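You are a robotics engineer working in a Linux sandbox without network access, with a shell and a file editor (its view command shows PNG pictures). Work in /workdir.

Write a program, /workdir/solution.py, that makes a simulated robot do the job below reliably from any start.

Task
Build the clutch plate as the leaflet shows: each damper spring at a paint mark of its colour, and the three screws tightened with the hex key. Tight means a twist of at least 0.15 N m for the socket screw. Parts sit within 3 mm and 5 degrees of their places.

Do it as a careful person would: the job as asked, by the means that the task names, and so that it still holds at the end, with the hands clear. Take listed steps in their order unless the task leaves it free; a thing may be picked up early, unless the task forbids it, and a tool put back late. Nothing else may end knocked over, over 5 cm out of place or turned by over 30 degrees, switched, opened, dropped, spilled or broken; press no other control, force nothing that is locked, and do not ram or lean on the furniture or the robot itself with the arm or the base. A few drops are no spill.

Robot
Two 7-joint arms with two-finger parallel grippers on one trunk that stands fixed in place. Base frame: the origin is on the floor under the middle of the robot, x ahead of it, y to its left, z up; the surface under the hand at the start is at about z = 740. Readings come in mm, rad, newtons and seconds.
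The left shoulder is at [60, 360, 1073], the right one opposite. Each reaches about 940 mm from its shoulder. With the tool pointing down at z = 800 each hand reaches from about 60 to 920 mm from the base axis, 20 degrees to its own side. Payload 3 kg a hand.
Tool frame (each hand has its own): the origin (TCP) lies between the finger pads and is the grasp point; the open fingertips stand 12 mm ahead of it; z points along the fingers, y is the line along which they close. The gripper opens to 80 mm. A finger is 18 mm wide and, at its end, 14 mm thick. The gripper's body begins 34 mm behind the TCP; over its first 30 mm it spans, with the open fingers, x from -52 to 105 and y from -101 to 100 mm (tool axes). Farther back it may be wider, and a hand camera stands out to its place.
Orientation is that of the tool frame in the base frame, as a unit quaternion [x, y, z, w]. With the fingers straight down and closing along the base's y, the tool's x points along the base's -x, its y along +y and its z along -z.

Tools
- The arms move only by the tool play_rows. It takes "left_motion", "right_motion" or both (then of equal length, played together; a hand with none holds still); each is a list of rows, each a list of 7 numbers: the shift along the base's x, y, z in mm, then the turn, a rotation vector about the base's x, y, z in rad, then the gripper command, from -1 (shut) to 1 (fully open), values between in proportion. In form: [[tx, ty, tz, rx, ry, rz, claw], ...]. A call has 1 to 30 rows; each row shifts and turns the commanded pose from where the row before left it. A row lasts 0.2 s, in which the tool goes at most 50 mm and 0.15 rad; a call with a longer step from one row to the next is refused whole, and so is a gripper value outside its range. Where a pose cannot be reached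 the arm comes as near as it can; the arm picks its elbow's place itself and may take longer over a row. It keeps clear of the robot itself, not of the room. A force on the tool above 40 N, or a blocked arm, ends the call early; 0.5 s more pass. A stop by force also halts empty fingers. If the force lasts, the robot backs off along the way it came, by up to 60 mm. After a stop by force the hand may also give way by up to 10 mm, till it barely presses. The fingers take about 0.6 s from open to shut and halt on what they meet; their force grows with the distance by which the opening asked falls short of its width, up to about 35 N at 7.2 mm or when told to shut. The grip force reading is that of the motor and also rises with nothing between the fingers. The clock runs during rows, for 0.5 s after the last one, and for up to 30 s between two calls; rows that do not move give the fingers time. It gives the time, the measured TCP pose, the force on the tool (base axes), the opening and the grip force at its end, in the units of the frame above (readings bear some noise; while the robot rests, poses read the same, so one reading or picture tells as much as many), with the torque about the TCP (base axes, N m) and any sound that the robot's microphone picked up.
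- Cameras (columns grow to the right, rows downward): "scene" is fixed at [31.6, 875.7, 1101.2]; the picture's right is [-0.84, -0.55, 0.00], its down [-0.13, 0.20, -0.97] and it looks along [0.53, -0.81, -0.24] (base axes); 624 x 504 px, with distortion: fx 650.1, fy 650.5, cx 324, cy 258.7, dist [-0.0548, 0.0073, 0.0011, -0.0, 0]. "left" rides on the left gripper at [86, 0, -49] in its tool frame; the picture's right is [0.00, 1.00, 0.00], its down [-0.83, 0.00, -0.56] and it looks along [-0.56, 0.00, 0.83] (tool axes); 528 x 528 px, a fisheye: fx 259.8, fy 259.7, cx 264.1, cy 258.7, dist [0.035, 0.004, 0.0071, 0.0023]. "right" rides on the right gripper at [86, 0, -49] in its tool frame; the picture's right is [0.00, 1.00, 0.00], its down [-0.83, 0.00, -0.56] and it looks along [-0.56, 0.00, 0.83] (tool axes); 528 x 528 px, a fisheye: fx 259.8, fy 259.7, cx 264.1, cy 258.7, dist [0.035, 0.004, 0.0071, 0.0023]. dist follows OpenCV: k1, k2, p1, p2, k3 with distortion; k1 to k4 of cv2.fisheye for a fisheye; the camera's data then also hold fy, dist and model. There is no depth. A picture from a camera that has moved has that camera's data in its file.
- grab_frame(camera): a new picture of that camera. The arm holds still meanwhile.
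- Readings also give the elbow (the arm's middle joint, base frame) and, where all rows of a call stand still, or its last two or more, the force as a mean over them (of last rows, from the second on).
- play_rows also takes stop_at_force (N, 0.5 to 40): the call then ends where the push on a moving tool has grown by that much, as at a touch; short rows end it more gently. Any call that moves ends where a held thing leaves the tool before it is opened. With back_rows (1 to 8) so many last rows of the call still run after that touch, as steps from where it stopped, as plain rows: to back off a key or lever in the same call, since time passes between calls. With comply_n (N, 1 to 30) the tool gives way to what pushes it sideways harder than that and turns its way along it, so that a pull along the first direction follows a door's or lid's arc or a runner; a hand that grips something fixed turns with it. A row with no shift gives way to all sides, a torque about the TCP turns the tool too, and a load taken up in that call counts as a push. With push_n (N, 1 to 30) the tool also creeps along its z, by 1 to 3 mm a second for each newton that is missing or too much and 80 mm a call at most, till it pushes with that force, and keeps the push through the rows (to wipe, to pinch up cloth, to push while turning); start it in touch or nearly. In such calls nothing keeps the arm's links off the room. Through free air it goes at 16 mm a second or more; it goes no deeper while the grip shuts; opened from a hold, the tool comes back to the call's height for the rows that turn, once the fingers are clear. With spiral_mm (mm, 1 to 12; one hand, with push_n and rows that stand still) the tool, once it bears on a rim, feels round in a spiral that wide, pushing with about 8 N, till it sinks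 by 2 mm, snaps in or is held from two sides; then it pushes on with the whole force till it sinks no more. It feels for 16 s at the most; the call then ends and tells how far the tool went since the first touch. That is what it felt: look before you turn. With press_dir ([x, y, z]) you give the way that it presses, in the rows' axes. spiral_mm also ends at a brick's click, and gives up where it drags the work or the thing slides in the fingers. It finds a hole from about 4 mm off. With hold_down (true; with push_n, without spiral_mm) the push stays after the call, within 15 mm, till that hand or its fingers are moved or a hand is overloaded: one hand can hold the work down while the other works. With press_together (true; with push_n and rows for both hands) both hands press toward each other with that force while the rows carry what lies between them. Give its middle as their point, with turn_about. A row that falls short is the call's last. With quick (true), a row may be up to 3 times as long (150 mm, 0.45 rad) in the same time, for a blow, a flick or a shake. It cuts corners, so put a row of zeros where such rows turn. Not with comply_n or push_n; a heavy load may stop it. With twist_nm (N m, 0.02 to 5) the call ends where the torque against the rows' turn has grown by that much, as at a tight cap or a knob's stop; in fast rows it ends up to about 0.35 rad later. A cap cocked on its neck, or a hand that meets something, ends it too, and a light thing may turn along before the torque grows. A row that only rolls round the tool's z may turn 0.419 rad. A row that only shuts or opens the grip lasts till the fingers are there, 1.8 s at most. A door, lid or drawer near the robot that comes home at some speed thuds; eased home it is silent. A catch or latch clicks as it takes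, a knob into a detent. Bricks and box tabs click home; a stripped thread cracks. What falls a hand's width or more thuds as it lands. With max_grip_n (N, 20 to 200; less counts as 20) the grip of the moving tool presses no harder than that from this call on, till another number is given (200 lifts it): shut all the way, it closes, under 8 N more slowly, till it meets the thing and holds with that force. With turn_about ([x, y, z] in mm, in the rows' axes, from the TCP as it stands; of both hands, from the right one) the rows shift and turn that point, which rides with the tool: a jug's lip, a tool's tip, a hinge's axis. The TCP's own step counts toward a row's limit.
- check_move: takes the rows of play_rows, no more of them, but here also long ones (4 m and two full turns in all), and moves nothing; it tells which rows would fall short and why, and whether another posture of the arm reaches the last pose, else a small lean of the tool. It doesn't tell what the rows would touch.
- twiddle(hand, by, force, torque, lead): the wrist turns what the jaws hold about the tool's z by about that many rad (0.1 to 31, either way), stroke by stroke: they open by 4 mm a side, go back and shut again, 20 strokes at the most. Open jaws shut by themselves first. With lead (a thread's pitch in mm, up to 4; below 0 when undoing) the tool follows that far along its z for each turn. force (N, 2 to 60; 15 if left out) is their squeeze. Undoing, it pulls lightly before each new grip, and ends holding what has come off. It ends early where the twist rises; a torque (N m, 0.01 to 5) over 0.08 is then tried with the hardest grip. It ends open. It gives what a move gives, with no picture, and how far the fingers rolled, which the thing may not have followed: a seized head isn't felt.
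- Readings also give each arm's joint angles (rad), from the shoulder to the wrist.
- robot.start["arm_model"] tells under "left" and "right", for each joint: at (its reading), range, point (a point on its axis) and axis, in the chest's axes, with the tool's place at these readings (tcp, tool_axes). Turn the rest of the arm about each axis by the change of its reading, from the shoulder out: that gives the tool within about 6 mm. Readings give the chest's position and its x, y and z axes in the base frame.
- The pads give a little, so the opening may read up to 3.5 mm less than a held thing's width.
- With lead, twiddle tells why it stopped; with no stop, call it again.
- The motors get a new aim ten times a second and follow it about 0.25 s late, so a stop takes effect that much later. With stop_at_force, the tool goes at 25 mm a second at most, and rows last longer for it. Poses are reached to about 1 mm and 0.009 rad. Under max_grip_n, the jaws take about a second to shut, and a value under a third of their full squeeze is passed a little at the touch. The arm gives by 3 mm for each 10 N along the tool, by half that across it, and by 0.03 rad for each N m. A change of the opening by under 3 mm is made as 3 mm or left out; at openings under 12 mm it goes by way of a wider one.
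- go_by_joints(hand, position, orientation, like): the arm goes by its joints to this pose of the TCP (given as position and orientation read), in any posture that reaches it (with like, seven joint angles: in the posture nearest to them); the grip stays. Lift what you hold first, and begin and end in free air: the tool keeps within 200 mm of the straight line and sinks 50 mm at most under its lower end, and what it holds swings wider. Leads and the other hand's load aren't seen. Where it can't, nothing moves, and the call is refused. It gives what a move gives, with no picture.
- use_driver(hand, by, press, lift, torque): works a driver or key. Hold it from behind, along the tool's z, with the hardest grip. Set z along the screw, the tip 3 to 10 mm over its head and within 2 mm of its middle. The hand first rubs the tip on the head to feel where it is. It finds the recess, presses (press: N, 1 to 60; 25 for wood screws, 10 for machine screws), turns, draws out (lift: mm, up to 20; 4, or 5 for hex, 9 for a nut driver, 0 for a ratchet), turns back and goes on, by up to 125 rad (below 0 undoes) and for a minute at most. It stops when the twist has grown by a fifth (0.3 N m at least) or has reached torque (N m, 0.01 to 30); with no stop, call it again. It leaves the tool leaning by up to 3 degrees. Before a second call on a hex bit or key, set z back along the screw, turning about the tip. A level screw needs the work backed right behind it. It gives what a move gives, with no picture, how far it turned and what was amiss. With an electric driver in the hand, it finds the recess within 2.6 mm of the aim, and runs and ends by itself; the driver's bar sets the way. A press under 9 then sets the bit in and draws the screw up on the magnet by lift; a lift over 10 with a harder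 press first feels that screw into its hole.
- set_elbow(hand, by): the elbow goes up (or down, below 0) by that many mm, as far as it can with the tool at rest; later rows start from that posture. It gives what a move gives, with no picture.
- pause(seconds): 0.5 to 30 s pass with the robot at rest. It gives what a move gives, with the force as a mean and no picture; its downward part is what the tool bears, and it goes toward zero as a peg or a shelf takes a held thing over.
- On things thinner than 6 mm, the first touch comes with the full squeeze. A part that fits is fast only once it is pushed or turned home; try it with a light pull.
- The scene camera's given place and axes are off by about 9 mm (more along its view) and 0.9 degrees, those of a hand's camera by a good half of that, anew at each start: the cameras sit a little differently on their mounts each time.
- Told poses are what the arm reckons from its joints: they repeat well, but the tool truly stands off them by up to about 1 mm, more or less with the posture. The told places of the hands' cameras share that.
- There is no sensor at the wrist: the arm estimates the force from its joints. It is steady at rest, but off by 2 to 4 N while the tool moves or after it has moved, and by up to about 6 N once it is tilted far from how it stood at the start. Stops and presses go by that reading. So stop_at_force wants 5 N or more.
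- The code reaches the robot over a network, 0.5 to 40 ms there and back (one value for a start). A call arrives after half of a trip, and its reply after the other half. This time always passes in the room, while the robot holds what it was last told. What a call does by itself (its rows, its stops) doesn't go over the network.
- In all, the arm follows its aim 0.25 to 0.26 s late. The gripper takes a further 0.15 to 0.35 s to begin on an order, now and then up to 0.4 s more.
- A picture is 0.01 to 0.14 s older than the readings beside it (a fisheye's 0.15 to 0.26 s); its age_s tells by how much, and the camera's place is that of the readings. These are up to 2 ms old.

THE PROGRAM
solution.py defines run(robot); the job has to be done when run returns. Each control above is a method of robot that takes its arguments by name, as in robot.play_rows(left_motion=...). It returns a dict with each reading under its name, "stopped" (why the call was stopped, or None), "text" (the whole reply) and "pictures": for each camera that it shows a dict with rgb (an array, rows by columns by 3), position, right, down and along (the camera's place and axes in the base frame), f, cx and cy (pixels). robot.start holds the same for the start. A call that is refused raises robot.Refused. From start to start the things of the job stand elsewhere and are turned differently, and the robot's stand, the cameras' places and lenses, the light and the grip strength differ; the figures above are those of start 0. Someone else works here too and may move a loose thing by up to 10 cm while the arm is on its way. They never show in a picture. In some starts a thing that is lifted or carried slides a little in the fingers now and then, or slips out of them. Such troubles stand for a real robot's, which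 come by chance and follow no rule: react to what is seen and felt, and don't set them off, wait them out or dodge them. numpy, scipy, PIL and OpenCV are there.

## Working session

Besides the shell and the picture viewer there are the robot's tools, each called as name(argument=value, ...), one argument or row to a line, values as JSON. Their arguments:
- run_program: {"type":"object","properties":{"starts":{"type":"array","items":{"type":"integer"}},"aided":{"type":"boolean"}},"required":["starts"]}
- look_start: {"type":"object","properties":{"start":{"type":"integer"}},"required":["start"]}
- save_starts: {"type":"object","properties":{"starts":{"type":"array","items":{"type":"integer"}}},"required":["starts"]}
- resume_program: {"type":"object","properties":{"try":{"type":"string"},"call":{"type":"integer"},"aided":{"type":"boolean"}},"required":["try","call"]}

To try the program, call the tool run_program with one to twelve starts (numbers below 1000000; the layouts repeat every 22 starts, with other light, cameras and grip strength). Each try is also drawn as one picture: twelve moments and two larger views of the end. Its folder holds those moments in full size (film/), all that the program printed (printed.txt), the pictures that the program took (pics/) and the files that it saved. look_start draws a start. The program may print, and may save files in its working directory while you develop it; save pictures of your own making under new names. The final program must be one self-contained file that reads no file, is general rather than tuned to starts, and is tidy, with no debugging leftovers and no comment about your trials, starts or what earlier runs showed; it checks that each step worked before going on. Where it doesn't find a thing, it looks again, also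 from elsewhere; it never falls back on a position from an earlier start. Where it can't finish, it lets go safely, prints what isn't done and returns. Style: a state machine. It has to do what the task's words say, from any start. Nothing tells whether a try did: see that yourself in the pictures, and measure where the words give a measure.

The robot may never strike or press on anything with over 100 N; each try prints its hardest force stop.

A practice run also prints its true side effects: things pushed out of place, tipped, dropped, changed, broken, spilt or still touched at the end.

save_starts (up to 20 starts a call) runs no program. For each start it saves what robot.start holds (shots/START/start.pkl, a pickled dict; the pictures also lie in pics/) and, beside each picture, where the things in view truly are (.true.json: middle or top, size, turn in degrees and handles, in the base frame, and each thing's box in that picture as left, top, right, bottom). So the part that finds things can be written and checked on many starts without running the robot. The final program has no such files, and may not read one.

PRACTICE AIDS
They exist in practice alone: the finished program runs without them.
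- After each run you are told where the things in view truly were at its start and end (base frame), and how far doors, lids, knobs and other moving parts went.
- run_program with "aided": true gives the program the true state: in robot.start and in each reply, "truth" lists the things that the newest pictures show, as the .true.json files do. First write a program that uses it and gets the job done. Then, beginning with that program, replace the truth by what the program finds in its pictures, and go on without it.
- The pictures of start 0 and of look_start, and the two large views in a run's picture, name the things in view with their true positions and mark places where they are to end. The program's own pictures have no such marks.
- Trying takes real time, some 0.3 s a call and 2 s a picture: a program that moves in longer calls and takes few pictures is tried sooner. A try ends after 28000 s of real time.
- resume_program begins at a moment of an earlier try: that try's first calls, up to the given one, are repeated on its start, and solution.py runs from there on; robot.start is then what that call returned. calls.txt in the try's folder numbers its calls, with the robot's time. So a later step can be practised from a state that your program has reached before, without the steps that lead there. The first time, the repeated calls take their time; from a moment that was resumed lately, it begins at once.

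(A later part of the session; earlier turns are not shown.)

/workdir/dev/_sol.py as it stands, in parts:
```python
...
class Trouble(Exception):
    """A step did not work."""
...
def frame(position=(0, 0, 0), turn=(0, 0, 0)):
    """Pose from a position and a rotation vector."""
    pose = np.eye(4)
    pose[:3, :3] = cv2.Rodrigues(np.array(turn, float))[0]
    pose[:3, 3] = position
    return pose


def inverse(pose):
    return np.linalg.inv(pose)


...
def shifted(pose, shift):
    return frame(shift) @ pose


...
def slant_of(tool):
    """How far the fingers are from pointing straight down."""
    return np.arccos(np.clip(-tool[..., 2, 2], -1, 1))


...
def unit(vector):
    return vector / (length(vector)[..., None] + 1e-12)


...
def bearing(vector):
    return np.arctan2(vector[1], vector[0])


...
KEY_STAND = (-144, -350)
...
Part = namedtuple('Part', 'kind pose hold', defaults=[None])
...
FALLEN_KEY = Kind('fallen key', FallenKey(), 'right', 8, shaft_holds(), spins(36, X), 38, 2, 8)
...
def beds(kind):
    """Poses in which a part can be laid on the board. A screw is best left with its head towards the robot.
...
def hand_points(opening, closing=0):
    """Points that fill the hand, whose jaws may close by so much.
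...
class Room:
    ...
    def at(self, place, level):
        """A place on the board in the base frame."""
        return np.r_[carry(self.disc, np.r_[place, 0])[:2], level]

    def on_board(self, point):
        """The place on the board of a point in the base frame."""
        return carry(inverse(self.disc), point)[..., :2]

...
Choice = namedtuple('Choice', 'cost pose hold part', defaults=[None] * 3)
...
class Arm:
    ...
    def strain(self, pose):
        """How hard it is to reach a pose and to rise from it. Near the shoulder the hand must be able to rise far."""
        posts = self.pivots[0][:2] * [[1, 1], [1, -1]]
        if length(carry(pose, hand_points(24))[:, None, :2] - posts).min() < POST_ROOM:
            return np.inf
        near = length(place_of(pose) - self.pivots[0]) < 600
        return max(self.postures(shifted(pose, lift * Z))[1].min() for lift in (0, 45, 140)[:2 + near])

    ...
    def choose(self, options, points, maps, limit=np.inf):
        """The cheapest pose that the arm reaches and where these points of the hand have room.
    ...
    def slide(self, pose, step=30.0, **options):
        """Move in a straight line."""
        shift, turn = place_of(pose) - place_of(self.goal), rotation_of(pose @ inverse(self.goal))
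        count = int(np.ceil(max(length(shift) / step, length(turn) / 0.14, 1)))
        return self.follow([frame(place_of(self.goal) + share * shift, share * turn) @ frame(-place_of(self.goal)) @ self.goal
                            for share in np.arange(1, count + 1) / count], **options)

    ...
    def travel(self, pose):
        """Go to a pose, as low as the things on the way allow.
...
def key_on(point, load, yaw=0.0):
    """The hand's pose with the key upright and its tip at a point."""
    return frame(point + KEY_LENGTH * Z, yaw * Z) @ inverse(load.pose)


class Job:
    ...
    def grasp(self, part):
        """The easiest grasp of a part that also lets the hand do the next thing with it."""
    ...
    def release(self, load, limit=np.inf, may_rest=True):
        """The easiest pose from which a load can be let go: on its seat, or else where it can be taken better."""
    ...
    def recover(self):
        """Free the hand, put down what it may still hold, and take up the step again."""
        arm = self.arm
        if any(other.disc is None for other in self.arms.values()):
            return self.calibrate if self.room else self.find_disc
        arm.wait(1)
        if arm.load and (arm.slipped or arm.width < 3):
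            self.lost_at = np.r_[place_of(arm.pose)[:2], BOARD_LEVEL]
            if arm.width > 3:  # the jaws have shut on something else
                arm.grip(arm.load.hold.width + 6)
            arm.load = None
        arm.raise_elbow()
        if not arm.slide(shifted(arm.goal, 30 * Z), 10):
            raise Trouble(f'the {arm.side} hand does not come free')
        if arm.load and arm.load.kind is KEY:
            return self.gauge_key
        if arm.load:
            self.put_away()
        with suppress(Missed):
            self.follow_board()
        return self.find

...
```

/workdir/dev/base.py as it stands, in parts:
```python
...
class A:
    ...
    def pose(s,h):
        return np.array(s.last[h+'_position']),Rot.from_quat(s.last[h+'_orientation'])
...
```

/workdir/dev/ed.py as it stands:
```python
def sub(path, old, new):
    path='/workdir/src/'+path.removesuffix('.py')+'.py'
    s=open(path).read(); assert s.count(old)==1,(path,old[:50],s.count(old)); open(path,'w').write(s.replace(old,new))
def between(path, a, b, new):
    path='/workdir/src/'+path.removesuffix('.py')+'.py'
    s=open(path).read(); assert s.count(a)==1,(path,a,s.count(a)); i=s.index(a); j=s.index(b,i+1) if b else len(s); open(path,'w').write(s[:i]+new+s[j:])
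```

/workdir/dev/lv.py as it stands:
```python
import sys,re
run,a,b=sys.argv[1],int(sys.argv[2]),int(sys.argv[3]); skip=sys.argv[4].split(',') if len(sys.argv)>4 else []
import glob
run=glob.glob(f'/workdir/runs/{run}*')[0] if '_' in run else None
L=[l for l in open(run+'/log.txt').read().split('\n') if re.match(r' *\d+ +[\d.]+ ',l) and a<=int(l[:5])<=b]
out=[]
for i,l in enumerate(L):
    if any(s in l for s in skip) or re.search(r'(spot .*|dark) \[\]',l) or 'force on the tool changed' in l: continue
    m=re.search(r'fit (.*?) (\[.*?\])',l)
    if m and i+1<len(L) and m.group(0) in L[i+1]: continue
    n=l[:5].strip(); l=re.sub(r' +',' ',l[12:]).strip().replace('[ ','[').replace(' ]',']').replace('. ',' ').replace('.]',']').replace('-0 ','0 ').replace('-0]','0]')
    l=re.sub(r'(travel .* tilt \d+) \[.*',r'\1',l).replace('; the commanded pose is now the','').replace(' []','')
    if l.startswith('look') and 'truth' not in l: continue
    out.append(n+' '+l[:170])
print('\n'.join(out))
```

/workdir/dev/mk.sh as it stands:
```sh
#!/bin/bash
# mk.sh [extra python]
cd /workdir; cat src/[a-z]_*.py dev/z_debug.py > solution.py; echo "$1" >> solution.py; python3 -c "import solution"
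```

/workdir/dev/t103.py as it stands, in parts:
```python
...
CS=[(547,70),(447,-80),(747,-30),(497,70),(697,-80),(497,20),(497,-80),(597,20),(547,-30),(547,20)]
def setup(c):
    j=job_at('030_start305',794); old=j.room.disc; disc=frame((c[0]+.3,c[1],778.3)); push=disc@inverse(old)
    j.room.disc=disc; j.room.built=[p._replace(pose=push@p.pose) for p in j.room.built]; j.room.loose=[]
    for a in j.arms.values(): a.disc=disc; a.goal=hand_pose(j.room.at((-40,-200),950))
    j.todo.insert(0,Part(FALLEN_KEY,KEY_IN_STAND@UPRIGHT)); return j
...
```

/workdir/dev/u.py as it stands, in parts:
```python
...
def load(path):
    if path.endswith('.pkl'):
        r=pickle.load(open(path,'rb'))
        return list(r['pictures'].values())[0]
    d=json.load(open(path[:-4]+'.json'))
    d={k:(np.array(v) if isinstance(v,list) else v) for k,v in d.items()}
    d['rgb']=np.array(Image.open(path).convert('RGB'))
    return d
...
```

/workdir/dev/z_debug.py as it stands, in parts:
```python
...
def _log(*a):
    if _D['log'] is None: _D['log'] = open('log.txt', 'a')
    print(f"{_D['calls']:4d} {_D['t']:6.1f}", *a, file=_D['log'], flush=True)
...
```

```bash
cd /workdir/dev; export OMP_NUM_THREADS=1; cat > e5.py <<'E'
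from ed import *
between('h_job','''                askew = (slant_of''','''            best = self.arm.choose(options, hand_points(round(load.hold.width + 4))''','''                # A fallen key is stood up by a leaning hand, best with its handle across the board as it stood.
                costs = 12 * poses[:, 0, 1] ** 4 if kind is FALLEN_KEY else 100 * (slant_of(poses) > 0.45)
                options += [Choice(costs + extra / 4, shifted(poses, (kind.drop + extra) * Z), part=step)
                            for extra in (0, 2, 6, 8, 11)]
''')
E
python3 e5.py; cat > t106.py <<'E'
from t103 import *
def one(c):
    j=setup(c); out=[]
    for i,h in enumerate(FALLEN_KEY.holds):
        if i%10 in (0,4,8):
            l=Part(FALLEN_KEY,inverse(h.pose),h); r=j.release(l)
            out.append('   none  ' if r.pose is None else '%4.1f/%3.0f '%(r.cost,np.degrees(bearing(r.pose[:3,1]))%180))
    for cost,b in beds(FALLEN_KEY):
        g=j.grasp(Part(FALLEN_KEY,j.room.disc@b@frame(turn=-.047*Y))); r=j.release(Part(FALLEN_KEY,inverse(g.hold.pose),g.hold))
        out.append(' bed %.1f/%.0f%s'%(g.cost,np.degrees(bearing(r.pose[:3,1]))%180,'R'*(g.hold.give>3)))
    return str(c).ljust(12)+''.join(out)
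if __name__=='__main__':
    with Pool(2) as p: print('\n'.join(p.map(one,CS)))
E
time python3 t106.py
```

```text
(547, 70)    7.5/ 50    none     none   4.2/ 90  6.6/ 60    none   3.6/ 90  3.6/ 90  6.3/ 90  3.0/ 90  3.0/ 90  5.0/ 90  bed 9.8/90 bed 10.0/90 bed 10.7/90
(447, -80)   6.8/ 50    none     none   4.4/ 80  6.2/ 50    none   3.7/ 80  3.7/ 80  6.3/ 60  3.3/ 80  3.2/ 80  5.2/ 80  bed 10.7/80 bed 11.1/80 bed 10.9/80
(747, -30)   6.9/ 50    none     none   4.2/ 80  6.2/ 50    none   3.6/ 80  3.6/ 80  6.3/ 60  3.0/ 80  3.0/ 80  5.0/ 80  bed 9.9/80 bed 9.9/80 bed 10.0/80
(497, 70)    7.4/ 50    none     none   4.2/ 90  6.9/ 90    none   3.6/ 90  3.7/100  6.4/100  3.1/ 90  3.0/ 90  5.0/ 90  bed 9.8/90 bed 10.1/90 bed 11.0/90
(697, -80)   6.8/ 50    none     none   4.2/ 80  6.2/ 50    none   3.6/ 80  3.6/ 80  6.3/ 60  3.1/ 80  3.1/ 80  5.1/ 80  bed 9.9/80 bed 10.0/80 bed 10.0/80
(497, 20)    7.0/ 50    none     none   4.2/ 80  6.5/ 60    none   3.6/ 80  3.6/ 80  6.4/ 90  3.1/ 90  3.1/ 80  5.1/ 80  bed 10.0/80 bed 10.3/80 bed 10.9/80
(497, -80)   6.8/ 50    none     none   4.3/ 80  6.2/ 50    none   3.8/ 80  3.8/ 80  6.3/ 60  3.2/ 80  3.1/ 80  5.1/ 80  bed 10.4/80 bed 10.7/80 bed 10.6/80
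(597, 20)    7.0/ 50    none     none   4.2/ 80  6.3/ 50    none   3.6/ 80  3.6/ 80  6.3/ 80  3.0/ 80  3.0/ 80  5.0/ 80  bed 9.9/80 bed 10.0/80 bed 10.3/80
(547, -30)   6.9/ 50    none     none   4.2/ 80  6.3/ 50    none   3.6/ 80  3.6/ 80  6.3/ 60  3.2/ 90  3.1/ 90  5.1/ 90  bed 10.0/80 bed 10.2/80 bed 10.5/80
(547, 20)    7.0/ 50    none     none   4.2/ 80  6.3/ 50    none   3.6/ 80  3.6/ 80  6.3/ 80  3.1/ 90  3.1/ 90  5.1/ 90  bed 9.9/80 bed 10.1/80 bed 10.7/80
real	1m3.084s
user	1m42.517s
sys	0m0.279s
```

```bash
cd /workdir/dev; export OMP_NUM_THREADS=1; cat > e6.py <<'E'
from ed import *
sub('h_job','''        if not arm.slide(shifted(arm.goal, 30 * Z), 10):
            raise Trouble(f'the {arm.side} hand does not come free')
''','''        if not arm.slide(shifted(arm.goal, 30 * Z), 10) and arm.load:
            arm.slipped = True  # what the jaws hold is not free, so it is not the load
            return self.recover
''')
E
python3 e6.py; cat > hook_drop1.txt <<'E'
_H = dict(n=0)
def HOOK(job, state):
    if state.__name__ == 'gauge_key' and _H['n'] < 1:
        arm, room = job.arm, job.room; _H['n'] += 1; rng = np.random.default_rng(int(abs(room.disc[0, 3]) * 1e4) % 100000)
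        for _ in range(30):
            end = np.array([rng.uniform(-100, 40), -100]); t = rng.uniform(0.15, 0.95); way = np.r_[unit(end - KEY_STAND), 0]
            tip = room.at(np.array(KEY_STAND) * (1 - t) + t * end, 802); pose = key_on(tip, arm.load, rng.uniform(0, 6.3))
            if arm.strain(pose) < 3 and arm.strain(shifted(pose, 48 * way)) < 3: break
        try:
            arm.travel(shifted(pose, -24 * way)); arm.opening = 34; arm.slide(shifted(pose, 48 * way), 24)
        except Trouble: pass
        _log('TDROP', _H['n'], room.on_board(tip)); arm.slipped = True; job.setbacks += 1
        return job.recover
    return state
E
cd ..; dev/mk.sh "$(cat dev/hook_drop1.txt)"; rm -rf runs/029_*/pics runs/029_*/film; df -h /workdir | tail -1; cp -r src dev/src_v11
```

```text
/dev/vda        252G  3.2G   78G   4% /
```

run_program(
  starts=[312,313,314,315,316,317,318,319,320,321],
  aided=true,
)

```text
start 312: the program ran to its end; ended at 2155 s after 1559 calls; force stops 1, the hardest at 40 N; side effects: none; picture: runs/032_start312/film.png
truly, at the start (base frame, mm): splined hub middle [561.0, 420.0, 768.0], turned 177.0 degrees; damper cover middle [557.0, -188.0, 759.0], turned -90.0 degrees; friction washer middle [423.0, -120.0, 761.0], turned -90.0 degrees; friction washer middle [423.0, -270.0, 761.0], turned -90.0 degrees; blue preload ring middle [423.0, -195.0, 761.0], turned -90.0 degrees; red damper spring middle [476.0, 428.0, 762.0], turned -85.0 degrees; yellow damper spring middle [387.0, 453.0, 762.0], turned -62.0 degrees; red damper spring middle [433.0, 337.0, 762.0], turned -90.0 degrees; yellow damper spring middle [399.0, 391.0, 762.0], turned -48.0 degrees; red damper spring middle [525.0, 247.0, 762.0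], turned -44.0 degrees; yellow damper spring middle [371.0, 269.0, 762.0], turned -90.0 degrees; socket screw middle [355.0, -110.0, 763.0], turned -90.0 degrees; socket screw middle [372.0, -149.0, 758.0], turned 21.0 degrees; socket screw middle [336.0, -210.0, 758.0], turned 145.0 degrees; long hex key middle [353.0, -280.0, 810.0], turned -90.0 degrees; lined clutch disc middle [497.0, 70.0, 788.0], turned -90.0 degrees
truly, at the end (base frame, mm): splined hub middle [497.0, 70.0, 797.0], turned 150.0 degrees; damper cover middle [497.0, 70.0, 799.0], turned -89.0 degrees; red damper spring middle [497.0, 18.0, 784.0], turned 180.0 degrees; yellow damper spring middle [452.0, 44.0, 784.0], turned -61.0 degrees; red damper spring middle [452.0, 96.0, 784.0], turned -120.0 degrees; yellow damper spring middle [542.0, 44.0, 784.0], turned -119.0 degrees; red damper spring middle [542.0, 96.0, 784.0], turned 121.0 degrees; yellow damper spring middle [497.0, 122.0, 784.0], turned -180.0 degrees; socket screw middle [532.0, 9.0, 794.0], turned 14.0 degrees; socket screw middle [532.0, 131.0, 794.0], turned -60.0 degrees; socket screw middle [346.0, -257.0, 758.0], turned 13.0 degrees
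Not in place: screw, hex key. Screws put in but not tightened: 2
t=2155 real=7915 ['465:the screw is not where it was seen', '663:the screw is no longer rightly in the jaws', '713:the jaws did not close rightly on the screw', '801:no screw is within reach', '884:no screw is within reach']

start 313: the program ran to its end; ended at 2457 s after 1933 calls; force stops 0; side effects: none; picture: runs/032_start313/film.png
truly, at the start (base frame, mm): splined hub middle [607.0, 332.0, 768.0], turned -90.0 degrees; damper cover middle [663.0, -269.0, 759.0], turned 47.0 degrees; friction washer middle [473.0, -120.0, 761.0], turned -90.0 degrees; friction washer middle [473.0, -270.0, 761.0], turned -90.0 degrees; blue preload ring middle [473.0, -195.0, 761.0], turned -90.0 degrees; red damper spring middle [541.0, 445.0, 762.0], turned -149.0 degrees; yellow damper spring middle [463.0, 514.0, 750.0], turned -10.0 degrees; red damper spring middle [483.0, 337.0, 762.0], turned -90.0 degrees; yellow damper spring middle [439.0, 369.0, 762.0], turned 8.0 degrees; red damper spring middle [483.0, 269.0, 762.0], turned -90.0 degrees; yellow damper spring middle [421.0, 269.0, 762.0], turned -90.0 degrees; socket screw middle [365.0, -47.0, 749.0], turned -180.0 degrees; socket screw middle [362.0, -137.0, 746.0], turned 157.0 degrees; socket screw middle [424.0, -210.0, 758.0], turned -9.0 degrees; long hex key middle [403.0, -280.0, 810.0], turned -90.0 degrees; lined clutch disc middle [547.0, 70.0, 788.0], turned -90.0 degrees
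truly, at the end (base frame, mm): splined hub middle [547.0, 70.0, 797.0], turned 150.0 degrees; damper cover middle [547.0, 70.0, 799.0], turned -90.0 degrees; red damper spring middle [547.0, 18.0, 784.0], turned 180.0 degrees; yellow damper spring middle [592.0, 44.0, 784.0], turned 60.0 degrees; red damper spring middle [502.0, 96.0, 784.0], turned -120.0 degrees; yellow damper spring middle [502.0, 44.0, 784.0], turned -60.0 degrees; red damper spring middle [592.0, 96.0, 784.0], turned 120.0 degrees; yellow damper spring middle [547.0, 122.0, 784.0], turned 180.0 degrees; socket screw middle [582.0, 10.0, 794.0], turned -98.0 degrees; socket screw middle [477.0, 70.0, 794.0], turned -6.0 degrees; socket screw middle [408.0, -249.0, 758.0], turned 25.0 degrees
Not in place: screw, hex key. Screws put in but not tightened: 2
t=2456 real=8585 ['479:the screw is not where it was seen', '810:no screw is within reach', '900:no screw is within reach', '997:no screw is within reach', '1108:no screw is within reach']

start 314: the program ran to its end; ended at 1324 s after 917 calls; force stops 0; side effects: none; picture: runs/032_start314/film.png
truly, at the start (base frame, mm): splined hub middle [757.0, 182.0, 768.0], turned -90.0 degrees; damper cover middle [783.0, -423.0, 759.0], turned 99.0 degrees; friction washer middle [623.0, -270.0, 761.0], turned -90.0 degrees; friction washer middle [623.0, -420.0, 761.0], turned -90.0 degrees; blue preload ring middle [623.0, -345.0, 761.0], turned -90.0 degrees; red damper spring middle [708.0, 403.0, 750.0], turned -1.0 degrees; yellow damper spring middle [590.0, 293.0, 762.0], turned -130.0 degrees; red damper spring middle [633.0, 187.0, 762.0], turned -90.0 degrees; yellow damper spring middle [571.0,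 187.0, 762.0], turned -90.0 degrees; red damper spring middle [633.0, 119.0, 762.0], turned -90.0 degrees; yellow damper spring middle [571.0, 119.0, 762.0], turned -90.0 degrees; socket screw middle [526.0, -259.0, 758.0], turned -15.0 degrees; socket screw middle [555.0, -308.0, 763.0], turned -90.0 degrees; socket screw middle [555.0, -356.0, 763.0], turned -90.0 degrees; long hex key middle [553.0, -430.0, 810.0], turned -90.0 degrees; lined clutch disc middle [697.0, -80.0, 788.0], turned -90.0 degrees
truly, at the end (base frame, mm): splined hub middle [697.0, -80.0, 797.0], turned -90.0 degrees; damper cover middle [696.0, -79.0, 799.0], turned -90.0 degrees; red damper spring middle [652.0, -54.0, 784.0], turned -120.0 degrees; yellow damper spring middle [652.0, -106.0, 784.0], turned 120.0 degrees; red damper spring middle [697.0, -132.0, 784.0], turned 0.0 degrees; yellow damper spring middle [742.0, -106.0, 784.0], turned -120.0 degrees; red damper spring middle [742.0, -54.0, 784.0], turned -60.0 degrees; yellow damper spring middle [697.0, -28.0, 784.0], turned 0.0 degrees; socket screw middle [732.0, -141.0, 793.0], turned 175.0 degrees; socket screw middle [627.0, -80.0, 793.0], turned -109.0 degrees; socket screw middle [732.0, -20.0, 793.0], turned 12.0 degrees
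t=1324 real=6782 ['746:no hex key is within reach', '774:the jaws did not close rightly on the fallen key']

start 315: the program ran to its end; ended at 1775 s after 1291 calls; force stops 0; side effects: none; picture: runs/032_start315/film.png
truly, at the start (base frame, mm): splined hub middle [609.0, 405.0, 768.0], turned -93.0 degrees; damper cover middle [610.0, -269.0, 759.0], turned 94.0 degrees; friction washer middle [423.0, -120.0, 761.0], turned -90.0 degrees; friction washer middle [423.0, -270.0, 761.0], turned -90.0 degrees; blue preload ring middle [423.0, -195.0, 761.0], turned -90.0 degrees; red damper spring middle [460.0, 437.0, 762.0], turned -126.0 degrees; yellow damper spring middle [339.0, 389.0, 762.0], turned -31.0 degrees; red damper spring middle [500.0, 288.0, 762.0], turned -54.0 degrees; yellow damper spring middle [326.0, 316.0, 762.0], turned 159.0 degrees; red damper spring middle [433.0, 269.0, 762.0], turned -90.0 degrees; yellow damper spring middle [371.0, 269.0, 762.0], turned -90.0 degrees; socket screw middle [318.0, -88.0, 750.0], turned 166.0 degrees; socket screw middle [355.0, -158.0, 763.0], turned -90.0 degrees; socket screw middle [300.0, -251.0, 746.0], turned 59.0 degrees; long hex key middle [353.0, -280.0, 810.0], turned -90.0 degrees; lined clutch disc middle [497.0, 70.0, 788.0], turned -90.0 degrees
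truly, at the end (base frame, mm): splined hub middle [497.0, 70.0, 797.0], turned -90.0 degrees; damper cover middle [498.0, 69.0, 799.0], turned 150.0 degrees; red damper spring middle [542.0, 95.0, 784.0], turned -60.0 degrees; yellow damper spring middle [452.0, 44.0, 784.0], turned -60.0 degrees; red damper spring middle [497.0, 18.0, 784.0], turned 180.0 degrees; yellow damper spring middle [497.0, 122.0, 784.0], turned 0.0 degrees; red damper spring middle [452.0, 96.0, 784.0], turned -120.0 degrees; yellow damper spring middle [543.0, 44.0, 784.0], turned -120.0 degrees; socket screw middle [532.0, 131.0, 794.0], turned 24.0 degrees; socket screw middle [532.0, 9.0, 794.0], turned 158.0 degrees; socket screw middle [427.0, 70.0, 794.0], turned -124.0 degrees
Not in place: fallen key, hex key. Screws put in but not tightened: 3
t=1775 real=7483 ['287:the yellow spring is no longer rightly in the jaws', '316:the yellow spring is no longer rightly in the jaws', '895:no hex key is within reach', '946:no fallen key is within reach', '971:no hex key is within reach']

start 316: the program ran to its end; ended at 1388 s after 987 calls; force stops 0; side effects: none; picture: runs/032_start316/film.png
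truly, at the start (base frame, mm): splined hub middle [557.0, 282.0, 768.0], turned -90.0 degrees; damper cover middle [582.0, -335.0, 759.0], turned 75.0 degrees; friction washer middle [423.0, -170.0, 761.0], turned -90.0 degrees; friction washer middle [423.0, -320.0, 761.0], turned -90.0 degrees; blue preload ring middle [423.0, -245.0, 761.0], turned -90.0 degrees; red damper spring middle [502.0, 412.0, 762.0], turned -171.0 degrees; yellow damper spring middle [372.0, 400.0, 762.0], turned -121.0 degrees; red damper spring middle [401.0, 337.0, 762.0], turned 29.0 degrees; yellow damper spring middle [333.0, 335.0, 762.0], turned -105.0 degrees; red damper spring middle [431.0, 248.0, 762.0], turned 96.0 degrees; yellow damper spring middle [328.0, 266.0, 762.0], turned -97.0 degrees; socket screw middle [320.0, -79.0, 750.0], turned -117.0 degrees; socket screw middle [355.0, -208.0, 763.0], turned -90.0 degrees; socket screw middle [355.0, -256.0, 763.0], turned -90.0 degrees; lined clutch disc middle [497.0, 20.0, 788.0], turned -90.0 degrees; long hex key middle [353.0, -330.0, 810.0], turned -90.0 degrees
truly, at the end (base frame, mm): splined hub middle [497.0, 20.0, 797.0], turned -90.0 degrees; damper cover middle [497.0, 20.0, 799.0], turned 30.0 degrees; red damper spring middle [497.0, -32.0, 784.0], turned -180.0 degrees; yellow damper spring middle [542.0, -6.0, 784.0], turned -120.0 degrees; red damper spring middle [452.0, 46.0, 784.0], turned 60.0 degrees; yellow damper spring middle [497.0, 72.0, 784.0], turned -180.0 degrees; red damper spring middle [542.0, 46.0, 784.0], turned -60.0 degrees; yellow damper spring middle [452.0, -6.0, 784.0], turned -60.0 degrees; socket screw middle [427.0, 20.0, 793.0], turned 35.0 degrees; socket screw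 middle [532.0, 81.0, 793.0], turned -84.0 degrees; socket screw middle [532.0, -41.0, 793.0], turned -147.0 degrees
t=1388 real=7610 ['753:no hex key is within reach']

start 317: the program ran to its end; ended at 1606 s after 1078 calls; force stops 0; side effects: none; picture: runs/032_start317/film.png
truly, at the start (base frame, mm): splined hub middle [577.0, 271.0, 768.0], turned -170.0 degrees; damper cover middle [584.0, -434.0, 759.0], turned -91.0 degrees; friction washer middle [423.0, -270.0, 761.0], turned -90.0 degrees; friction washer middle [423.0, -420.0, 761.0], turned -90.0 degrees; blue preload ring middle [423.0, -345.0, 761.0], turned -90.0 degrees; red damper spring middle [433.0, 255.0, 762.0], turned -90.0 degrees; yellow damper spring middle [401.0, 307.0, 762.0], turned 156.0 degrees; red damper spring middle [433.0, 187.0, 762.0], turned -90.0 degrees; yellow damper spring middle [344.0, 200.0, 762.0], turned -129.0 degrees; red damper spring middle [496.0, 120.0, 762.0], turned 80.0 degrees; yellow damper spring middle [371.0, 119.0, 762.0], turned -90.0 degrees; socket screw middle [303.0, -282.0, 746.0], turned -148.0 degrees; socket screw middle [355.0, -308.0, 763.0], turned -90.0 degrees; socket screw middle [298.0, -336.0, 746.0], turned 23.0 degrees; lined clutch disc middle [497.0, -80.0, 788.0], turned -90.0 degrees; clutch plate leaflet middle [784.0, -71.0, 873.0], turned -91.0 degrees
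truly, at the end (base frame, mm): splined hub middle [497.0, -80.0, 797.0], turned 30.0 degrees; damper cover middle [497.0, -80.0, 799.0], turned 30.0 degrees; red damper spring middle [452.0, -54.0, 784.0], turned 60.0 degrees; yellow damper spring middle [543.0, -106.0, 784.0], turned -120.0 degrees; red damper spring middle [497.0, -132.0, 784.0], turned -1.0 degrees; yellow damper spring middle [497.0, -28.0, 784.0], turned -180.0 degrees; red damper spring middle [542.0, -54.0, 784.0], turned 120.0 degrees; yellow damper spring middle [452.0, -106.0, 784.0], turned 120.0 degrees; socket screw middle [532.0, -141.0, 793.0], turned 57.0 degrees; socket screw middle [532.0, -19.0, 793.0], turned -125.0 degrees; socket screw middle [427.0, -80.0, 793.0], turned -12.0 degrees
t=1606 real=8105 ['794:no hex key is within reach']

start 318: the program ran to its end; ended at 1608 s after 1110 calls; force stops 0; side effects: none; picture: runs/032_start318/film.png
truly, at the start (base frame, mm): splined hub middle [557.0, 182.0, 768.0], turned -90.0 degrees; damper cover middle [610.0, -410.0, 759.0], turned -77.0 degrees; friction washer middle [423.0, -270.0, 761.0], turned -90.0 degrees; friction washer middle [423.0, -420.0, 761.0], turned -90.0 degrees; blue preload ring middle [423.0, -345.0, 761.0], turned -90.0 degrees; red damper spring middle [514.0, 292.0, 762.0], turned 72.0 degrees; yellow damper spring middle [405.0, 319.0, 762.0], turned 164.0 degrees; red damper spring middle [427.0, 214.0, 762.0], turned 159.0 degrees; yellow damper spring middle [371.0, 187.0, 762.0], turned -90.0 degrees; red damper spring middle [433.0, 119.0, 762.0], turned -90.0 degrees; yellow damper spring middle [371.0, 119.0, 762.0], turned -90.0 degrees; socket screw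 middle [314.0, -208.0, 750.0], turned 135.0 degrees; socket screw middle [316.0, -267.0, 746.0], turned -177.0 degrees; socket screw middle [355.0, -356.0, 763.0], turned -90.0 degrees; long hex key middle [353.0, -430.0, 810.0], turned -90.0 degrees; lined clutch disc middle [497.0, -80.0, 788.0], turned -90.0 degrees
truly, at the end (base frame, mm): splined hub middle [497.0, -80.0, 797.0], turned 150.0 degrees; damper cover middle [497.0, -80.0, 799.0], turned -90.0 degrees; red damper spring middle [453.0, -54.0, 784.0], turned 60.0 degrees; yellow damper spring middle [497.0, -28.0, 784.0], turned -179.0 degrees; red damper spring middle [497.0, -132.0, 784.0], turned 180.0 degrees; yellow damper spring middle [543.0, -106.0, 784.0], turned -120.0 degrees; red damper spring middle [543.0, -54.0, 784.0], turned -60.0 degrees; yellow damper spring middle [452.0, -106.0, 784.0], turned 120.0 degrees; socket screw middle [427.0, -80.0, 793.0], turned 18.0 degrees; socket screw middle [532.0, -141.0, 793.0], turned -23.0 degrees; socket screw middle [532.0, -19.0, 793.0], turned -138.0 degrees
t=1608 real=7904 ['173:the red spring is not where it was seen', '828:no hex key is within reach']

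start 319: the program ran to its end; ended at 1543 s after 1055 calls; force stops 0; side effects: none; picture: runs/032_start319/film.png
truly, at the start (base frame, mm): splined hub middle [703.0, 352.0, 768.0], turned -150.0 degrees; damper cover middle [688.0, -323.0, 759.0], turned 2.0 degrees; friction washer middle [523.0, -170.0, 761.0], turned -90.0 degrees; friction washer middle [523.0, -320.0, 761.0], turned -90.0 degrees; blue preload ring middle [523.0, -245.0, 761.0], turned -90.0 degrees; red damper spring middle [533.0, 355.0, 762.0], turned -90.0 degrees; yellow damper spring middle [468.0, 397.0, 762.0], turned -91.0 degrees; red damper spring middle [533.0, 287.0, 762.0], turned -90.0 degrees; yellow damper spring middle [454.0, 312.0, 762.0], turned 159.0 degrees; red damper spring middle [533.0, 219.0, 762.0], turned -90.0 degrees; yellow damper spring middle [471.0, 219.0, 762.0], turned -90.0 degrees; socket screw middle [417.0, -187.0, 746.0], turned -41.0 degrees; socket screw middle [467.0, -221.0, 758.0], turned 111.0 degrees; socket screw middle [455.0, -256.0, 763.0], turned -90.0 degrees; lined clutch disc middle [597.0, 20.0, 788.0], turned -90.0 degrees; clutch job board middle [585.0, 20.0, 761.0], turned -90.0 degrees
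truly, at the end (base frame, mm): splined hub middle [597.0, 20.0, 797.0], turned 150.0 degrees; damper cover middle [598.0, 20.0, 799.0], turned -90.0 degrees; red damper spring middle [553.0, 46.0, 784.0], turned 60.0 degrees; yellow damper spring middle [598.0, 72.0, 784.0], turned 0.0 degrees; red damper spring middle [597.0, -32.0, 784.0], turned 0.0 degrees; yellow damper spring middle [642.0, -6.0, 784.0], turned -120.0 degrees; red damper spring middle [642.0, 46.0, 784.0], turned 119.0 degrees; yellow damper spring middle [552.0, -6.0, 784.0], turned 120.0 degrees; socket screw middle [632.0, -41.0, 793.0], turned -129.0 degrees; socket screw middle [632.0, 80.0, 793.0], turned -112.0 degrees; socket screw middle [527.0, 20.0, 793.0], turned -136.0 degrees
t=1543 real=7864 ['777:no hex key is within reach']

start 320: the program ran to its end; ended at 1818 s after 1105 calls; force stops 0; side effects: none; picture: runs/032_start320/film.png
truly, at the start (base frame, mm): splined hub middle [557.0, 332.0, 768.0], turned -90.0 degrees; damper cover middle [557.0, -188.0, 759.0], turned -90.0 degrees; friction washer middle [423.0, -120.0, 761.0], turned -90.0 degrees; friction washer middle [423.0, -270.0, 761.0], turned -90.0 degrees; blue preload ring middle [423.0, -195.0, 761.0], turned -90.0 degrees; red damper spring middle [582.0, 542.0, 750.0], turned 144.0 degrees; yellow damper spring middle [375.0, 443.0, 762.0], turned -90.0 degrees; red damper spring middle [410.0, 370.0, 762.0], turned 6.0 degrees; yellow damper spring middle [371.0, 337.0, 762.0], turned -90.0 degrees; red damper spring middle [433.0, 269.0, 762.0], turned -90.0 degrees; yellow damper spring middle [371.0, 269.0, 762.0], turned -90.0 degrees; socket screw middle [355.0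, -110.0, 763.0], turned -90.0 degrees; socket screw middle [355.0, -158.0, 763.0], turned -90.0 degrees; socket screw middle [312.0, -213.0, 750.0], turned -169.0 degrees; lined clutch disc middle [497.0, 70.0, 788.0], turned -90.0 degrees; clutch job board middle [485.0, 70.0, 761.0], turned -90.0 degrees
truly, at the end (base frame, mm): splined hub middle [497.0, 70.0, 797.0], turned 150.0 degrees; damper cover middle [497.0, 70.0, 799.0], turned -90.0 degrees; red damper spring middle [497.0, 18.0, 784.0], turned -180.0 degrees; yellow damper spring middle [542.0, 44.0, 784.0], turned -120.0 degrees; red damper spring middle [451.0, 96.0, 784.0], turned -120.0 degrees; yellow damper spring middle [497.0, 122.0, 784.0], turned -180.0 degrees; red damper spring middle [542.0, 96.0, 784.0], turned 120.0 degrees; yellow damper spring middle [452.0, 44.0, 784.0], turned 120.0 degrees; socket screw middle [532.0, 9.0, 794.0], turned 4.0 degrees; socket screw middle [532.0, 131.0, 794.0], turned 148.0 degrees; socket screw middle [427.0, 70.0, 794.0], turned -34.0 degrees
Not in place: fallen key, hex key. Screws put in but not tightened: 3
t=1818 real=7528 ['753:no hex key is within reach', '808:no fallen key is within reach', '833:no hex key is within reach', '895:the fallen key cannot be grasped there', '946:the jaws did not close rightly on the fallen key']

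start 321: the program ran to its end; ended at 1962 s after 1389 calls; force stops 1, the hardest at 40 N; side effects: none; picture: runs/032_start321/film.png
truly, at the start (base frame, mm): splined hub middle [507.0, 182.0, 768.0], turned -90.0 degrees; damper cover middle [507.0, -338.0, 759.0], turned -90.0 degrees; friction washer middle [373.0, -270.0, 761.0], turned -90.0 degrees; friction washer middle [373.0, -420.0, 761.0], turned -90.0 degrees; blue preload ring middle [373.0, -345.0, 761.0], turned -90.0 degrees; red damper spring middle [497.0, 297.0, 762.0], turned -162.0 degrees; yellow damper spring middle [335.0, 299.0, 762.0], turned -153.0 degrees; red damper spring middle [393.0, 231.0, 762.0], turned -16.0 degrees; yellow damper spring middle [321.0, 187.0, 762.0], turned -90.0 degrees; red damper spring middle [383.0, 119.0, 762.0], turned -90.0 degrees; yellow damper spring middle [321.0, 119.0, 762.0], turned -90.0 degrees; socket screw middle [266.0, -245.0, 747.0], turned 81.0 degrees; socket screw middle [264.0, -322.0, 746.0], turned -173.0 degrees; socket screw middle [305.0, -356.0, 763.0], turned -90.0 degrees; clutch plate leaflet middle [751.0, 3.0, 873.0], turned -83.0 degrees; long hex key middle [303.0, -430.0, 810.0], turned -90.0 degrees
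truly, at the end (base frame, mm): splined hub middle [447.0, -80.0, 797.0], turned -90.0 degrees; damper cover middle [448.0, -80.0, 799.0], turned 150.0 degrees; red damper spring middle [492.0, -54.0, 784.0], turned 120.0 degrees; yellow damper spring middle [447.0, -28.0, 784.0], turned 180.0 degrees; red damper spring middle [402.0, -54.0, 784.0], turned 60.0 degrees; yellow damper spring middle [402.0, -106.0, 784.0], turned 120.0 degrees; red damper spring middle [447.0, -132.0, 784.0], turned 180.0 degrees; yellow damper spring middle [492.0, -106.0, 784.0], turned -120.0 degrees; socket screw middle [482.0, -19.0, 793.0], turned 35.0 degrees; socket screw middle [377.0, -80.0, 793.0], turned 107.0 degrees; socket screw middle [482.0, -141.0, 793.0], turned -121.0 degrees
t=1962 real=9432 ['768:the screw is not where it was seen', '1020:no hex key is within reach']
```

```bash
cd /workdir; export OMP_NUM_THREADS=1; for s in 312 321; do grep -E "force on the tool passed|blocked" runs/032_start$s/log.txt | cut -c1-150; done; echo 315; n=$(grep TDROP runs/032_start315/log.txt | awk '{print $1}'); python3 dev/lv.py 032_start315 $n $((n+85)) "travel,grip,KEY_HANDLE,KEY_SHAFT,loose,look" | cut -c1-150; echo 320;  n=$(grep TDROP runs/032_start320/log.txt | awk '{print $1}'); python3 dev/lv.py 032_start320 $n $((n+260)) "travel,grip,KEY_HANDLE,KEY_SHAFT,loose,look,MARKS" | cut -c1-150
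```

```text
 660  883.6    ! play_rows stopped in row 1 (left hand): the force on the tool passed its limit at 40 N (the readings []
 917 1261.2    ! play_rows stopped in row 6 (right hand): the force on the tool passed its limit at 40 N (the reading []
315
867 TDROP 1 [-117.4 -272.3]
867 STATE recover hex key 1
873 fit MARKS [873] q=0.33 [497 70 778.3] d [-0.1 0.3 0] deg [0 0 0.1]
873 STATE find hex key 1
895 TROUBLE no hex key is within reach
895 STATE recover fallen key 2
900 fit MARKS [900] q=0.32 [496.7 70 778.3] d [-0.2 0.2 0] deg [0 0 0.1]
900 STATE find fallen key 2
904 spot fallen key [(0.69, [389.0, -79.0])]
907 spot fallen key [(0.7, [389.0, -79.0])]
913 fit fallen key [907, 910, 913] q=0.45 [388.5 -78.7 760.3] d [0.4 0.2 0] deg [0 0 0]
913 fit fallen key [913] q=0.69 [388.1 -79 760.9] d [-0.4 -0.3 0.7] deg [0 0 0]
913 MISSED the fallen key cannot be grasped there
917 spot fallen key [(0.7, [388.0, -79.0])]
925 fit fallen key [917, 920, 925] q=0.61 [388 -78.7 760.3] d [-0.1 -0.2 0] deg [0 0 0]
925 fit fallen key [925] q=0.67 [388.5 -78.6 760.8] d [0.5 0.2 0.5] deg [0 0 0]
925 MISSED the fallen key cannot be grasped there
930 spot fallen key [(0.68, [389.0, -78.0])]
939 spot fallen key [(0.67, [391.0, -66.0])]
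942 spot fallen key [(0.69, [389.0, -78.0])]
946 TROUBLE no fallen key is within reach
946 STATE recover hex key 1
951 fit MARKS [951] q=0.28 [496.6 69.5 778.3] d [-0.3 -0.4 0] deg [0 0 -0.1]
951 STATE find hex key 1
320
725 TDROP 1 [-53.3 -182.9]
725 STATE recover hex key 1
731 STATE find hex key 1
753 TROUBLE no hex key is within reach
753 STATE recover fallen key 2
758 STATE find fallen key 2
761 spot fallen key [(0.62, [595.0, -84.0])]
764 spot fallen key [(0.7, [595.0, -84.0])]
773 fit fallen key [764, 768, 773] q=0.48 [595.8 -84 760.3] d [0.1 0 0] deg [0 0 0]
773 fit fallen key [773] q=0.43 [596.1 -84.8 761.8] d [0.3 -0.8 1.5] deg [0 0 0]
773 MISSED the fallen key cannot be grasped there
779 spot fallen key [(0.7, [596.0, -84.0])]
789 fit fallen key [779, 784, 789] q=0.52 [595.7 -84.3 760.3] d [0.2 0 0] deg [0 0 0]
789 fit fallen key [789] q=0.65 [594.7 -83.9 761.6] d [-1 0.5 1.3] deg [0 0 0]
789 MISSED the fallen key cannot be grasped there
792 spot fallen key [(0.6, [596.0, -84.0])]
795 spot fallen key [(0.63, [596.0, -84.0])]
801 spot fallen key [(0.62, [581.0, -74.0])]
808 TROUBLE no fallen key is within reach
808 STATE recover hex key 1
813 STATE find hex key 1
833 TROUBLE no hex key is within reach
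833 STATE recover fallen key 2
838 STATE find fallen key 2
842 spot fallen key [(0.61, [596.0, -84.0])]
845 spot fallen key [(0.69, [596.0, -84.0])]
854 fit fallen key [845, 849, 854] q=0.49 [595.5 -84.3 760.3] d [0 -0.1 0] deg [0 0 0]
854 fit fallen key [854] q=0.46 [595.5 -84.5 761.2] d [0 -0.2 0.9] deg [0 0 0]
854 MISSED the fallen key cannot be grasped there
859 spot fallen key [(0.7, [595.0, -84.0])]
868 fit fallen key [859, 863, 868] q=0.46 [595.8 -84.4 760.3] d [0.3 -0.3 0] deg [0 0 0]
868 fit fallen key [868] q=0.61 [595.7 -83.8 761.1] d [-0.2 0.6 0.8] deg [0 0 0]
868 MISSED the fallen key cannot be grasped there
873 spot fallen key [(0.62, [596.0, -84.0])]
879 spot fallen key [(0.61, [581.0, -74.0])]
882 spot fallen key [(0.45, [503.0, 24.0])]
891 fit fallen key [885, 888, 891] q=0.27 [476.7 19.3 789.8] d [-0.1 -0.2 0] deg [0 0 0]
891 fit fallen key [891] q=0.26 [476.7 19.4 789.7] d [0 0 0] deg [0 0 0]
891 aim fallen key [476.7 19.3 789.8] axis [90.7 6.5] cost 12.6 hold 13 4.3 slant 28 truth
891 STATE pick fallen key 2
895 fit fallen key [885, 888, 891, 895] q=0.27 [476.8 22.4 769.9] d [0 0 0] deg [0 0 0]
895 fit fallen key [895] q=0.33 [476.6 22 770.3] d [-0.1 -0.4 0.4] deg [0 0 0]
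895 MISSED the fallen key cannot be grasped there
895 TROUBLE the fallen key cannot be grasped there
895 STATE recover fallen key 2
900 STATE find fallen key 2
912 fit fallen key [903, 907, 912] q=0.29 [477.2 19.7 789.1] d [-0.2 0 0] deg [0 0 0]
912 fit fallen key [912] q=0.24 [477 19.7 789.4] d [-0.2 0 0.3] deg [0 0 0]
912 MISSED the fallen key cannot be grasped there
915 spot fallen key [(0.7, [595.0, -83.0])]
924 fit fallen key [915, 919, 924] q=0.50 [595.6 -84.7 760.3] d [-0.2 0 0] deg [0 0 0]
924 fit fallen key [924] q=0.45 [595.8 -85 761.2] d [0.2 -0.3 0.9] deg [0 0 0]
924 MISSED the fallen key cannot be grasped there
936 fit fallen key [928, 931, 936] q=0.40 [468.2 20.1 835.3] d [-0.1 0 0] deg [0 0 0]
936 fit fallen key [936] q=0.59 [468.1 19.9 835] d [-0.1 -0.3 -0.2] deg [0 0 0]
936 aim fallen key [468.2 20.1 835.3] axis [90.8 33.7] cost 8.3 hold 30 2.6 slant 17 truth
936 STATE pick fallen key 2
942 fit fallen key [928, 931, 936, 942] q=0.32 [467.9 20.2 835.4] d [0 0 0] deg [0 0 0]
942 fit fallen key [942] q=0.20 [468 19.1 836.5] d [0.1 -1.1 1.2] deg [0 0 0]
942 aim fallen key [467.9 20.2 835.4] axis [91.3 33.7] cost 8.1 hold 30 2.6 slant 17 truth
944 feel [468.3 -16.5 822] off [-0.2 -0.1 0.1] F [0.4, 1.0, 2.9] w 16.0
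946 TROUBLE the jaws did not close rightly on the fallen key
946 STATE recover fallen key 2
952 STATE find fallen key 2
961 fit fallen key [955, 958, 961] q=0.32 [466.8 16.7 858.7] d [0.1 0.1 0] deg [0 0 0]
961 fit fallen key [961] q=0.30 [466.7 16.9 858.6] d [-0.1 0.2 -0.1] deg [0 0 0]
961 aim fallen key [466.8 16.7 858.7] axis [97.2 47] cost 10.4 hold 30 2.6 slant 25 truth
961 STATE pick fallen key 2
961 MISSED the left arm has no free way
961 TROUBLE the left arm has no free way
961 STATE recover fallen key 2
966 STATE find fallen key 2
976 fit fallen key [970, 973, 976] q=0.32 [467.9 11.8 886.1] d [0.6 -0.3 0] deg [0 0 0]
976 fit fallen key [976] q=0.26 [466.9 11.3 886.9] d [-1 -0.5 0.8] deg [0 0 0]
976 aim fallen key [467.9 11.8 886.1] axis [112.9 56.7] cost 6.5 hold 30 2.6 slant 6 truth
976 STATE pick fallen key 2
981 fit fallen key [970, 973, 976, 981] q=0.32 [467.6 14.8 871.7] d [-0.2 0.2 0] deg [0 0 0]
981 fit fallen key [981] q=0.37 [468.9 12 873.7] d [1.3 -2.9 2] deg [0 0 0]
981 aim fallen key [467.6 14.8 871.7] axis [107.8 56.8] cost 6.5 hold 30 2.6 slant 6 truth
983 feel [476.3 -12.4 844.9] off [-0.2 -0.4 -0.1] F [0.3, 0.8, 1.6] w 15.8
985 TROUBLE the jaws did not close rightly on the fallen key
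985 STATE recover fallen key 2
```

```bash
cd /workdir; export OMP_NUM_THREADS=1; echo 312; python3 dev/lv.py 032_start312 640 802 "travel,loose,look,MARKS,dark,diff" | cut -c1-170 | head -90; echo 313; grep -E "aim screw|MISSED|TROUBLE" runs/032_start313/log.txt | cut -c1-150 | head -24
```

```text
312
651 fit screw [641, 646, 651] q=0.51 [335.6 -210.3 758.7] d [0 0 0] deg [0 0 0]
651 fit screw [651] q=0.60 [336 -210 758.1] d [0.4 0.3 -0.5] deg [0 0 0]
651 aim screw [335.6 -210.3 758.7] axis [-122.9 1.1] cost 27.1 hold 66 9.6 slant 17 truth [([336.0, -210.0, 758.0], 89)]
651 STATE pick screw 2
652 grip left 28 -> 28.1
657 fit screw [641, 646, 651, 657] q=0.53 [335.7 -210.3 758.7] d [0.1 0 0] deg [0 0 0]
657 fit screw [657] q=0.61 [335 -210.4 757.1] d [-0.7 0 -1.6] deg [0 0 0]
657 aim screw [335.7 -210.3 758.7] axis [-123.4 1.1] cost 26.9 hold 66 9.6 slant 17 truth [([336.0, -210.0, 758.0], 89)]
657 grip left 28 -> 28.1
659 feel [328 -211.1 768.1] off [0 -0.1 0.2] F [-0.2, -0.8, 0.2] w 28.1
660 ! play_rows stopped in row 1 (left hand): the force on the tool passed its limit at 40 N (the readings
660 grip left 0 -> 12.6
663 TROUBLE the screw is no longer rightly in the jaws
663 STATE recover screw 2
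669 STATE find screw 2
685 fit screw [676, 680, 685] q=0.60 [337.6 -207.4 758.5] d [0 0.1 0] deg [0 0 0]
685 fit screw [685] q=0.85 [337.8 -207.7 757.9] d [0.2 -0.2 -0.7] deg [0 0 0]
685 MISSED the screw cannot be grasped there
689 MISSED the screw is not where it was seen
703 fit screw [693, 698, 703] q=0.61 [336.8 -207.6 758.5] d [0.3 0.3 0] deg [0 0 0]
703 fit screw [703] q=0.62 [336.9 -207.4 758] d [0.2 0.2 -0.6] deg [0 0 0]
703 aim screw [336.8 -207.6 758.5] axis [-134.2 15.5] cost 28.7 hold 66 10.9 slant 9 truth [([337.0, -207.0, 758.0], 74)]
703 STATE pick screw 2
704 grip left 28 -> 28.1
709 fit screw [693, 698, 703, 709] q=0.54 [336.8 -207.6 758.5] d [-0.1 0 0] deg [0 0 0]
709 fit screw [709] q=0.58 [336.8 -207.8 758.4] d [0 -0.2 -0.1] deg [0 0 0]
709 aim screw [336.8 -207.6 758.5] axis [-134.8 15.5] cost 28.7 hold 66 10.9 slant 9 truth [([337.0, -207.0, 758.0], 74)]
709 grip left 28 -> 28.1
711 feel [327.7 -205 767.3] off [-0.1 0.3 -0.5] F [-1.1, -0.1, 0.6] w 28.1
712 grip left 0 -> 0.0
713 grip left 28 -> 28.1
713 TROUBLE the jaws did not close rightly on the screw
713 STATE recover screw 2
719 STATE find screw 2
722 MISSED the screw is not where it was seen
732 fit screw [726, 729, 732] q=0.56 [345.7 -257 758.4] d [0.1 0.1 0] deg [0 0 0]
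732 fit screw [732] q=0.69 [345.5 -258 758.3] d [-0.2 -0.9 -0.1] deg [0 0 0]
732 MISSED the screw cannot be grasped there
749 fit screw [739, 744, 749] q=0.61 [344.9 -256.9 758.7] d [0.2 -0.1 0] deg [0 0 0]
749 fit screw [749] q=0.83 [345 -257.2 758.5] d [0.1 -0.3 -0.2] deg [0 0 0]
749 MISSED the screw cannot be grasped there
766 MISSED the screw is not where it was seen
789 fit screw [780, 784, 789] q=0.35 [319.6 171.3 750.3] d [-0.2 0.2 0] deg [0 4.6 -4.5]
789 MISSED what was sighted is no screw
801 fit screw [793, 796, 801] q=0.29 [313.3 179.8 763.9] d [0 0.5 0.2] deg [0 -4.3 1.7]
801 MISSED what was sighted is no screw
801 TROUBLE no screw is within reach
801 STATE recover screw 2
313
 405  479.8   aim screw [363.3 -49.9 746.7] axis [-30.9   1.1] cost 27.3 hold 66 11.0 slant 0 truth [([363.0, -50.0, 746.0], 89)]
 411  487.2   aim screw [363.3 -49.9 746.7] axis [-30.9   1.1] cost 27.3 hold 66 11.0 slant 0 truth [([363.0, -50.0, 746.0], 89)]
 440  535.7   aim screw [ 361.7 -136.8  746.7] axis [66.5  1.1] cost 25.0 hold 66 8.8 slant 0 truth [([362.0, -137.0, 746.0], 89)]
 446  543.7   aim screw [ 361.8 -136.8  746.7] axis [66.4  1.1] cost 25.0 hold 66 8.8 slant 0 truth [([362.0, -137.0, 746.0], 89)]
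 473  585.5   aim screw [ 424.1 -209.5  758.7] axis [-102.8    1.1] cost 29.7 hold 66 12.1 slant 26 truth [([424.0, -210.0, 758.0], 89)]
 479  594.0   MISSED the screw is not where it was seen
 479  594.0 TROUBLE the screw is not where it was seen
 495  617.8   aim screw [ 580.  -138.6  758.7] axis [-151.4    1.1] cost 14.1 hold 61 0.3 slant 15 truth [([580.0, -139.0, 758.0], 89)]
 501  625.5   aim screw [ 579.9 -138.5  758.7] axis [-151.6    1.1] cost 14.0 hold 61 0.3 slant 15 truth [([580.0, -139.0, 758.0], 89)]
 525  664.1   aim screw [445.6 129.1 790. ] axis [-142.7   89.7] cost 0.4 hold 0 0 slant 0 truth [([445.0, 129.0, 790.0], 0)]
 529  669.2   aim screw [445.7 129.2 790. ] axis [-159.5   89.7] cost 0.4 hold 0 0 slant 0 truth [([445.0, 129.0, 790.0], 0)]
 604  782.5   aim screw [ 582.8 -219.   758.7] axis [-178.9    1.1] cost 14.4 hold 61 0.3 slant 15 truth [([583.0, -219.0, 758.0], 89)]
 608  790.3   aim screw [ 582.8 -218.9  758.7] axis [-179.3    1.1] cost 14.4 hold 61 0.3 slant 15 truth [([583.0, -219.0, 758.0], 89)]
 632  824.8   aim screw [445.7 129.3 790. ] axis [-176.7   89.7] cost 0.4 hold 0 0 slant 0 truth [([445.0, 129.0, 790.0], 0)]
 636  830.4   aim screw [445.7 129.5 790. ] axis [-170.6   89.7] cost 0.4 hold 0 0 slant 0 truth [([445.0, 129.0, 790.0], 0)]
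 704  938.2   MISSED the screw is not where it was seen
 718  956.3   MISSED the screw cannot be grasped there
 732  975.0   MISSED the screw cannot be grasped there
 736  985.2   MISSED the screw is not where it was seen
 743  996.8   MISSED the screw is not where it was seen
 760 1016.3   MISSED the screw cannot be grasped there
 768 1030.5   MISSED the screw is not where it was seen
 780 1043.9   MISSED the screw cannot be grasped there
 797 1065.2   MISSED what was sighted is no screw
```

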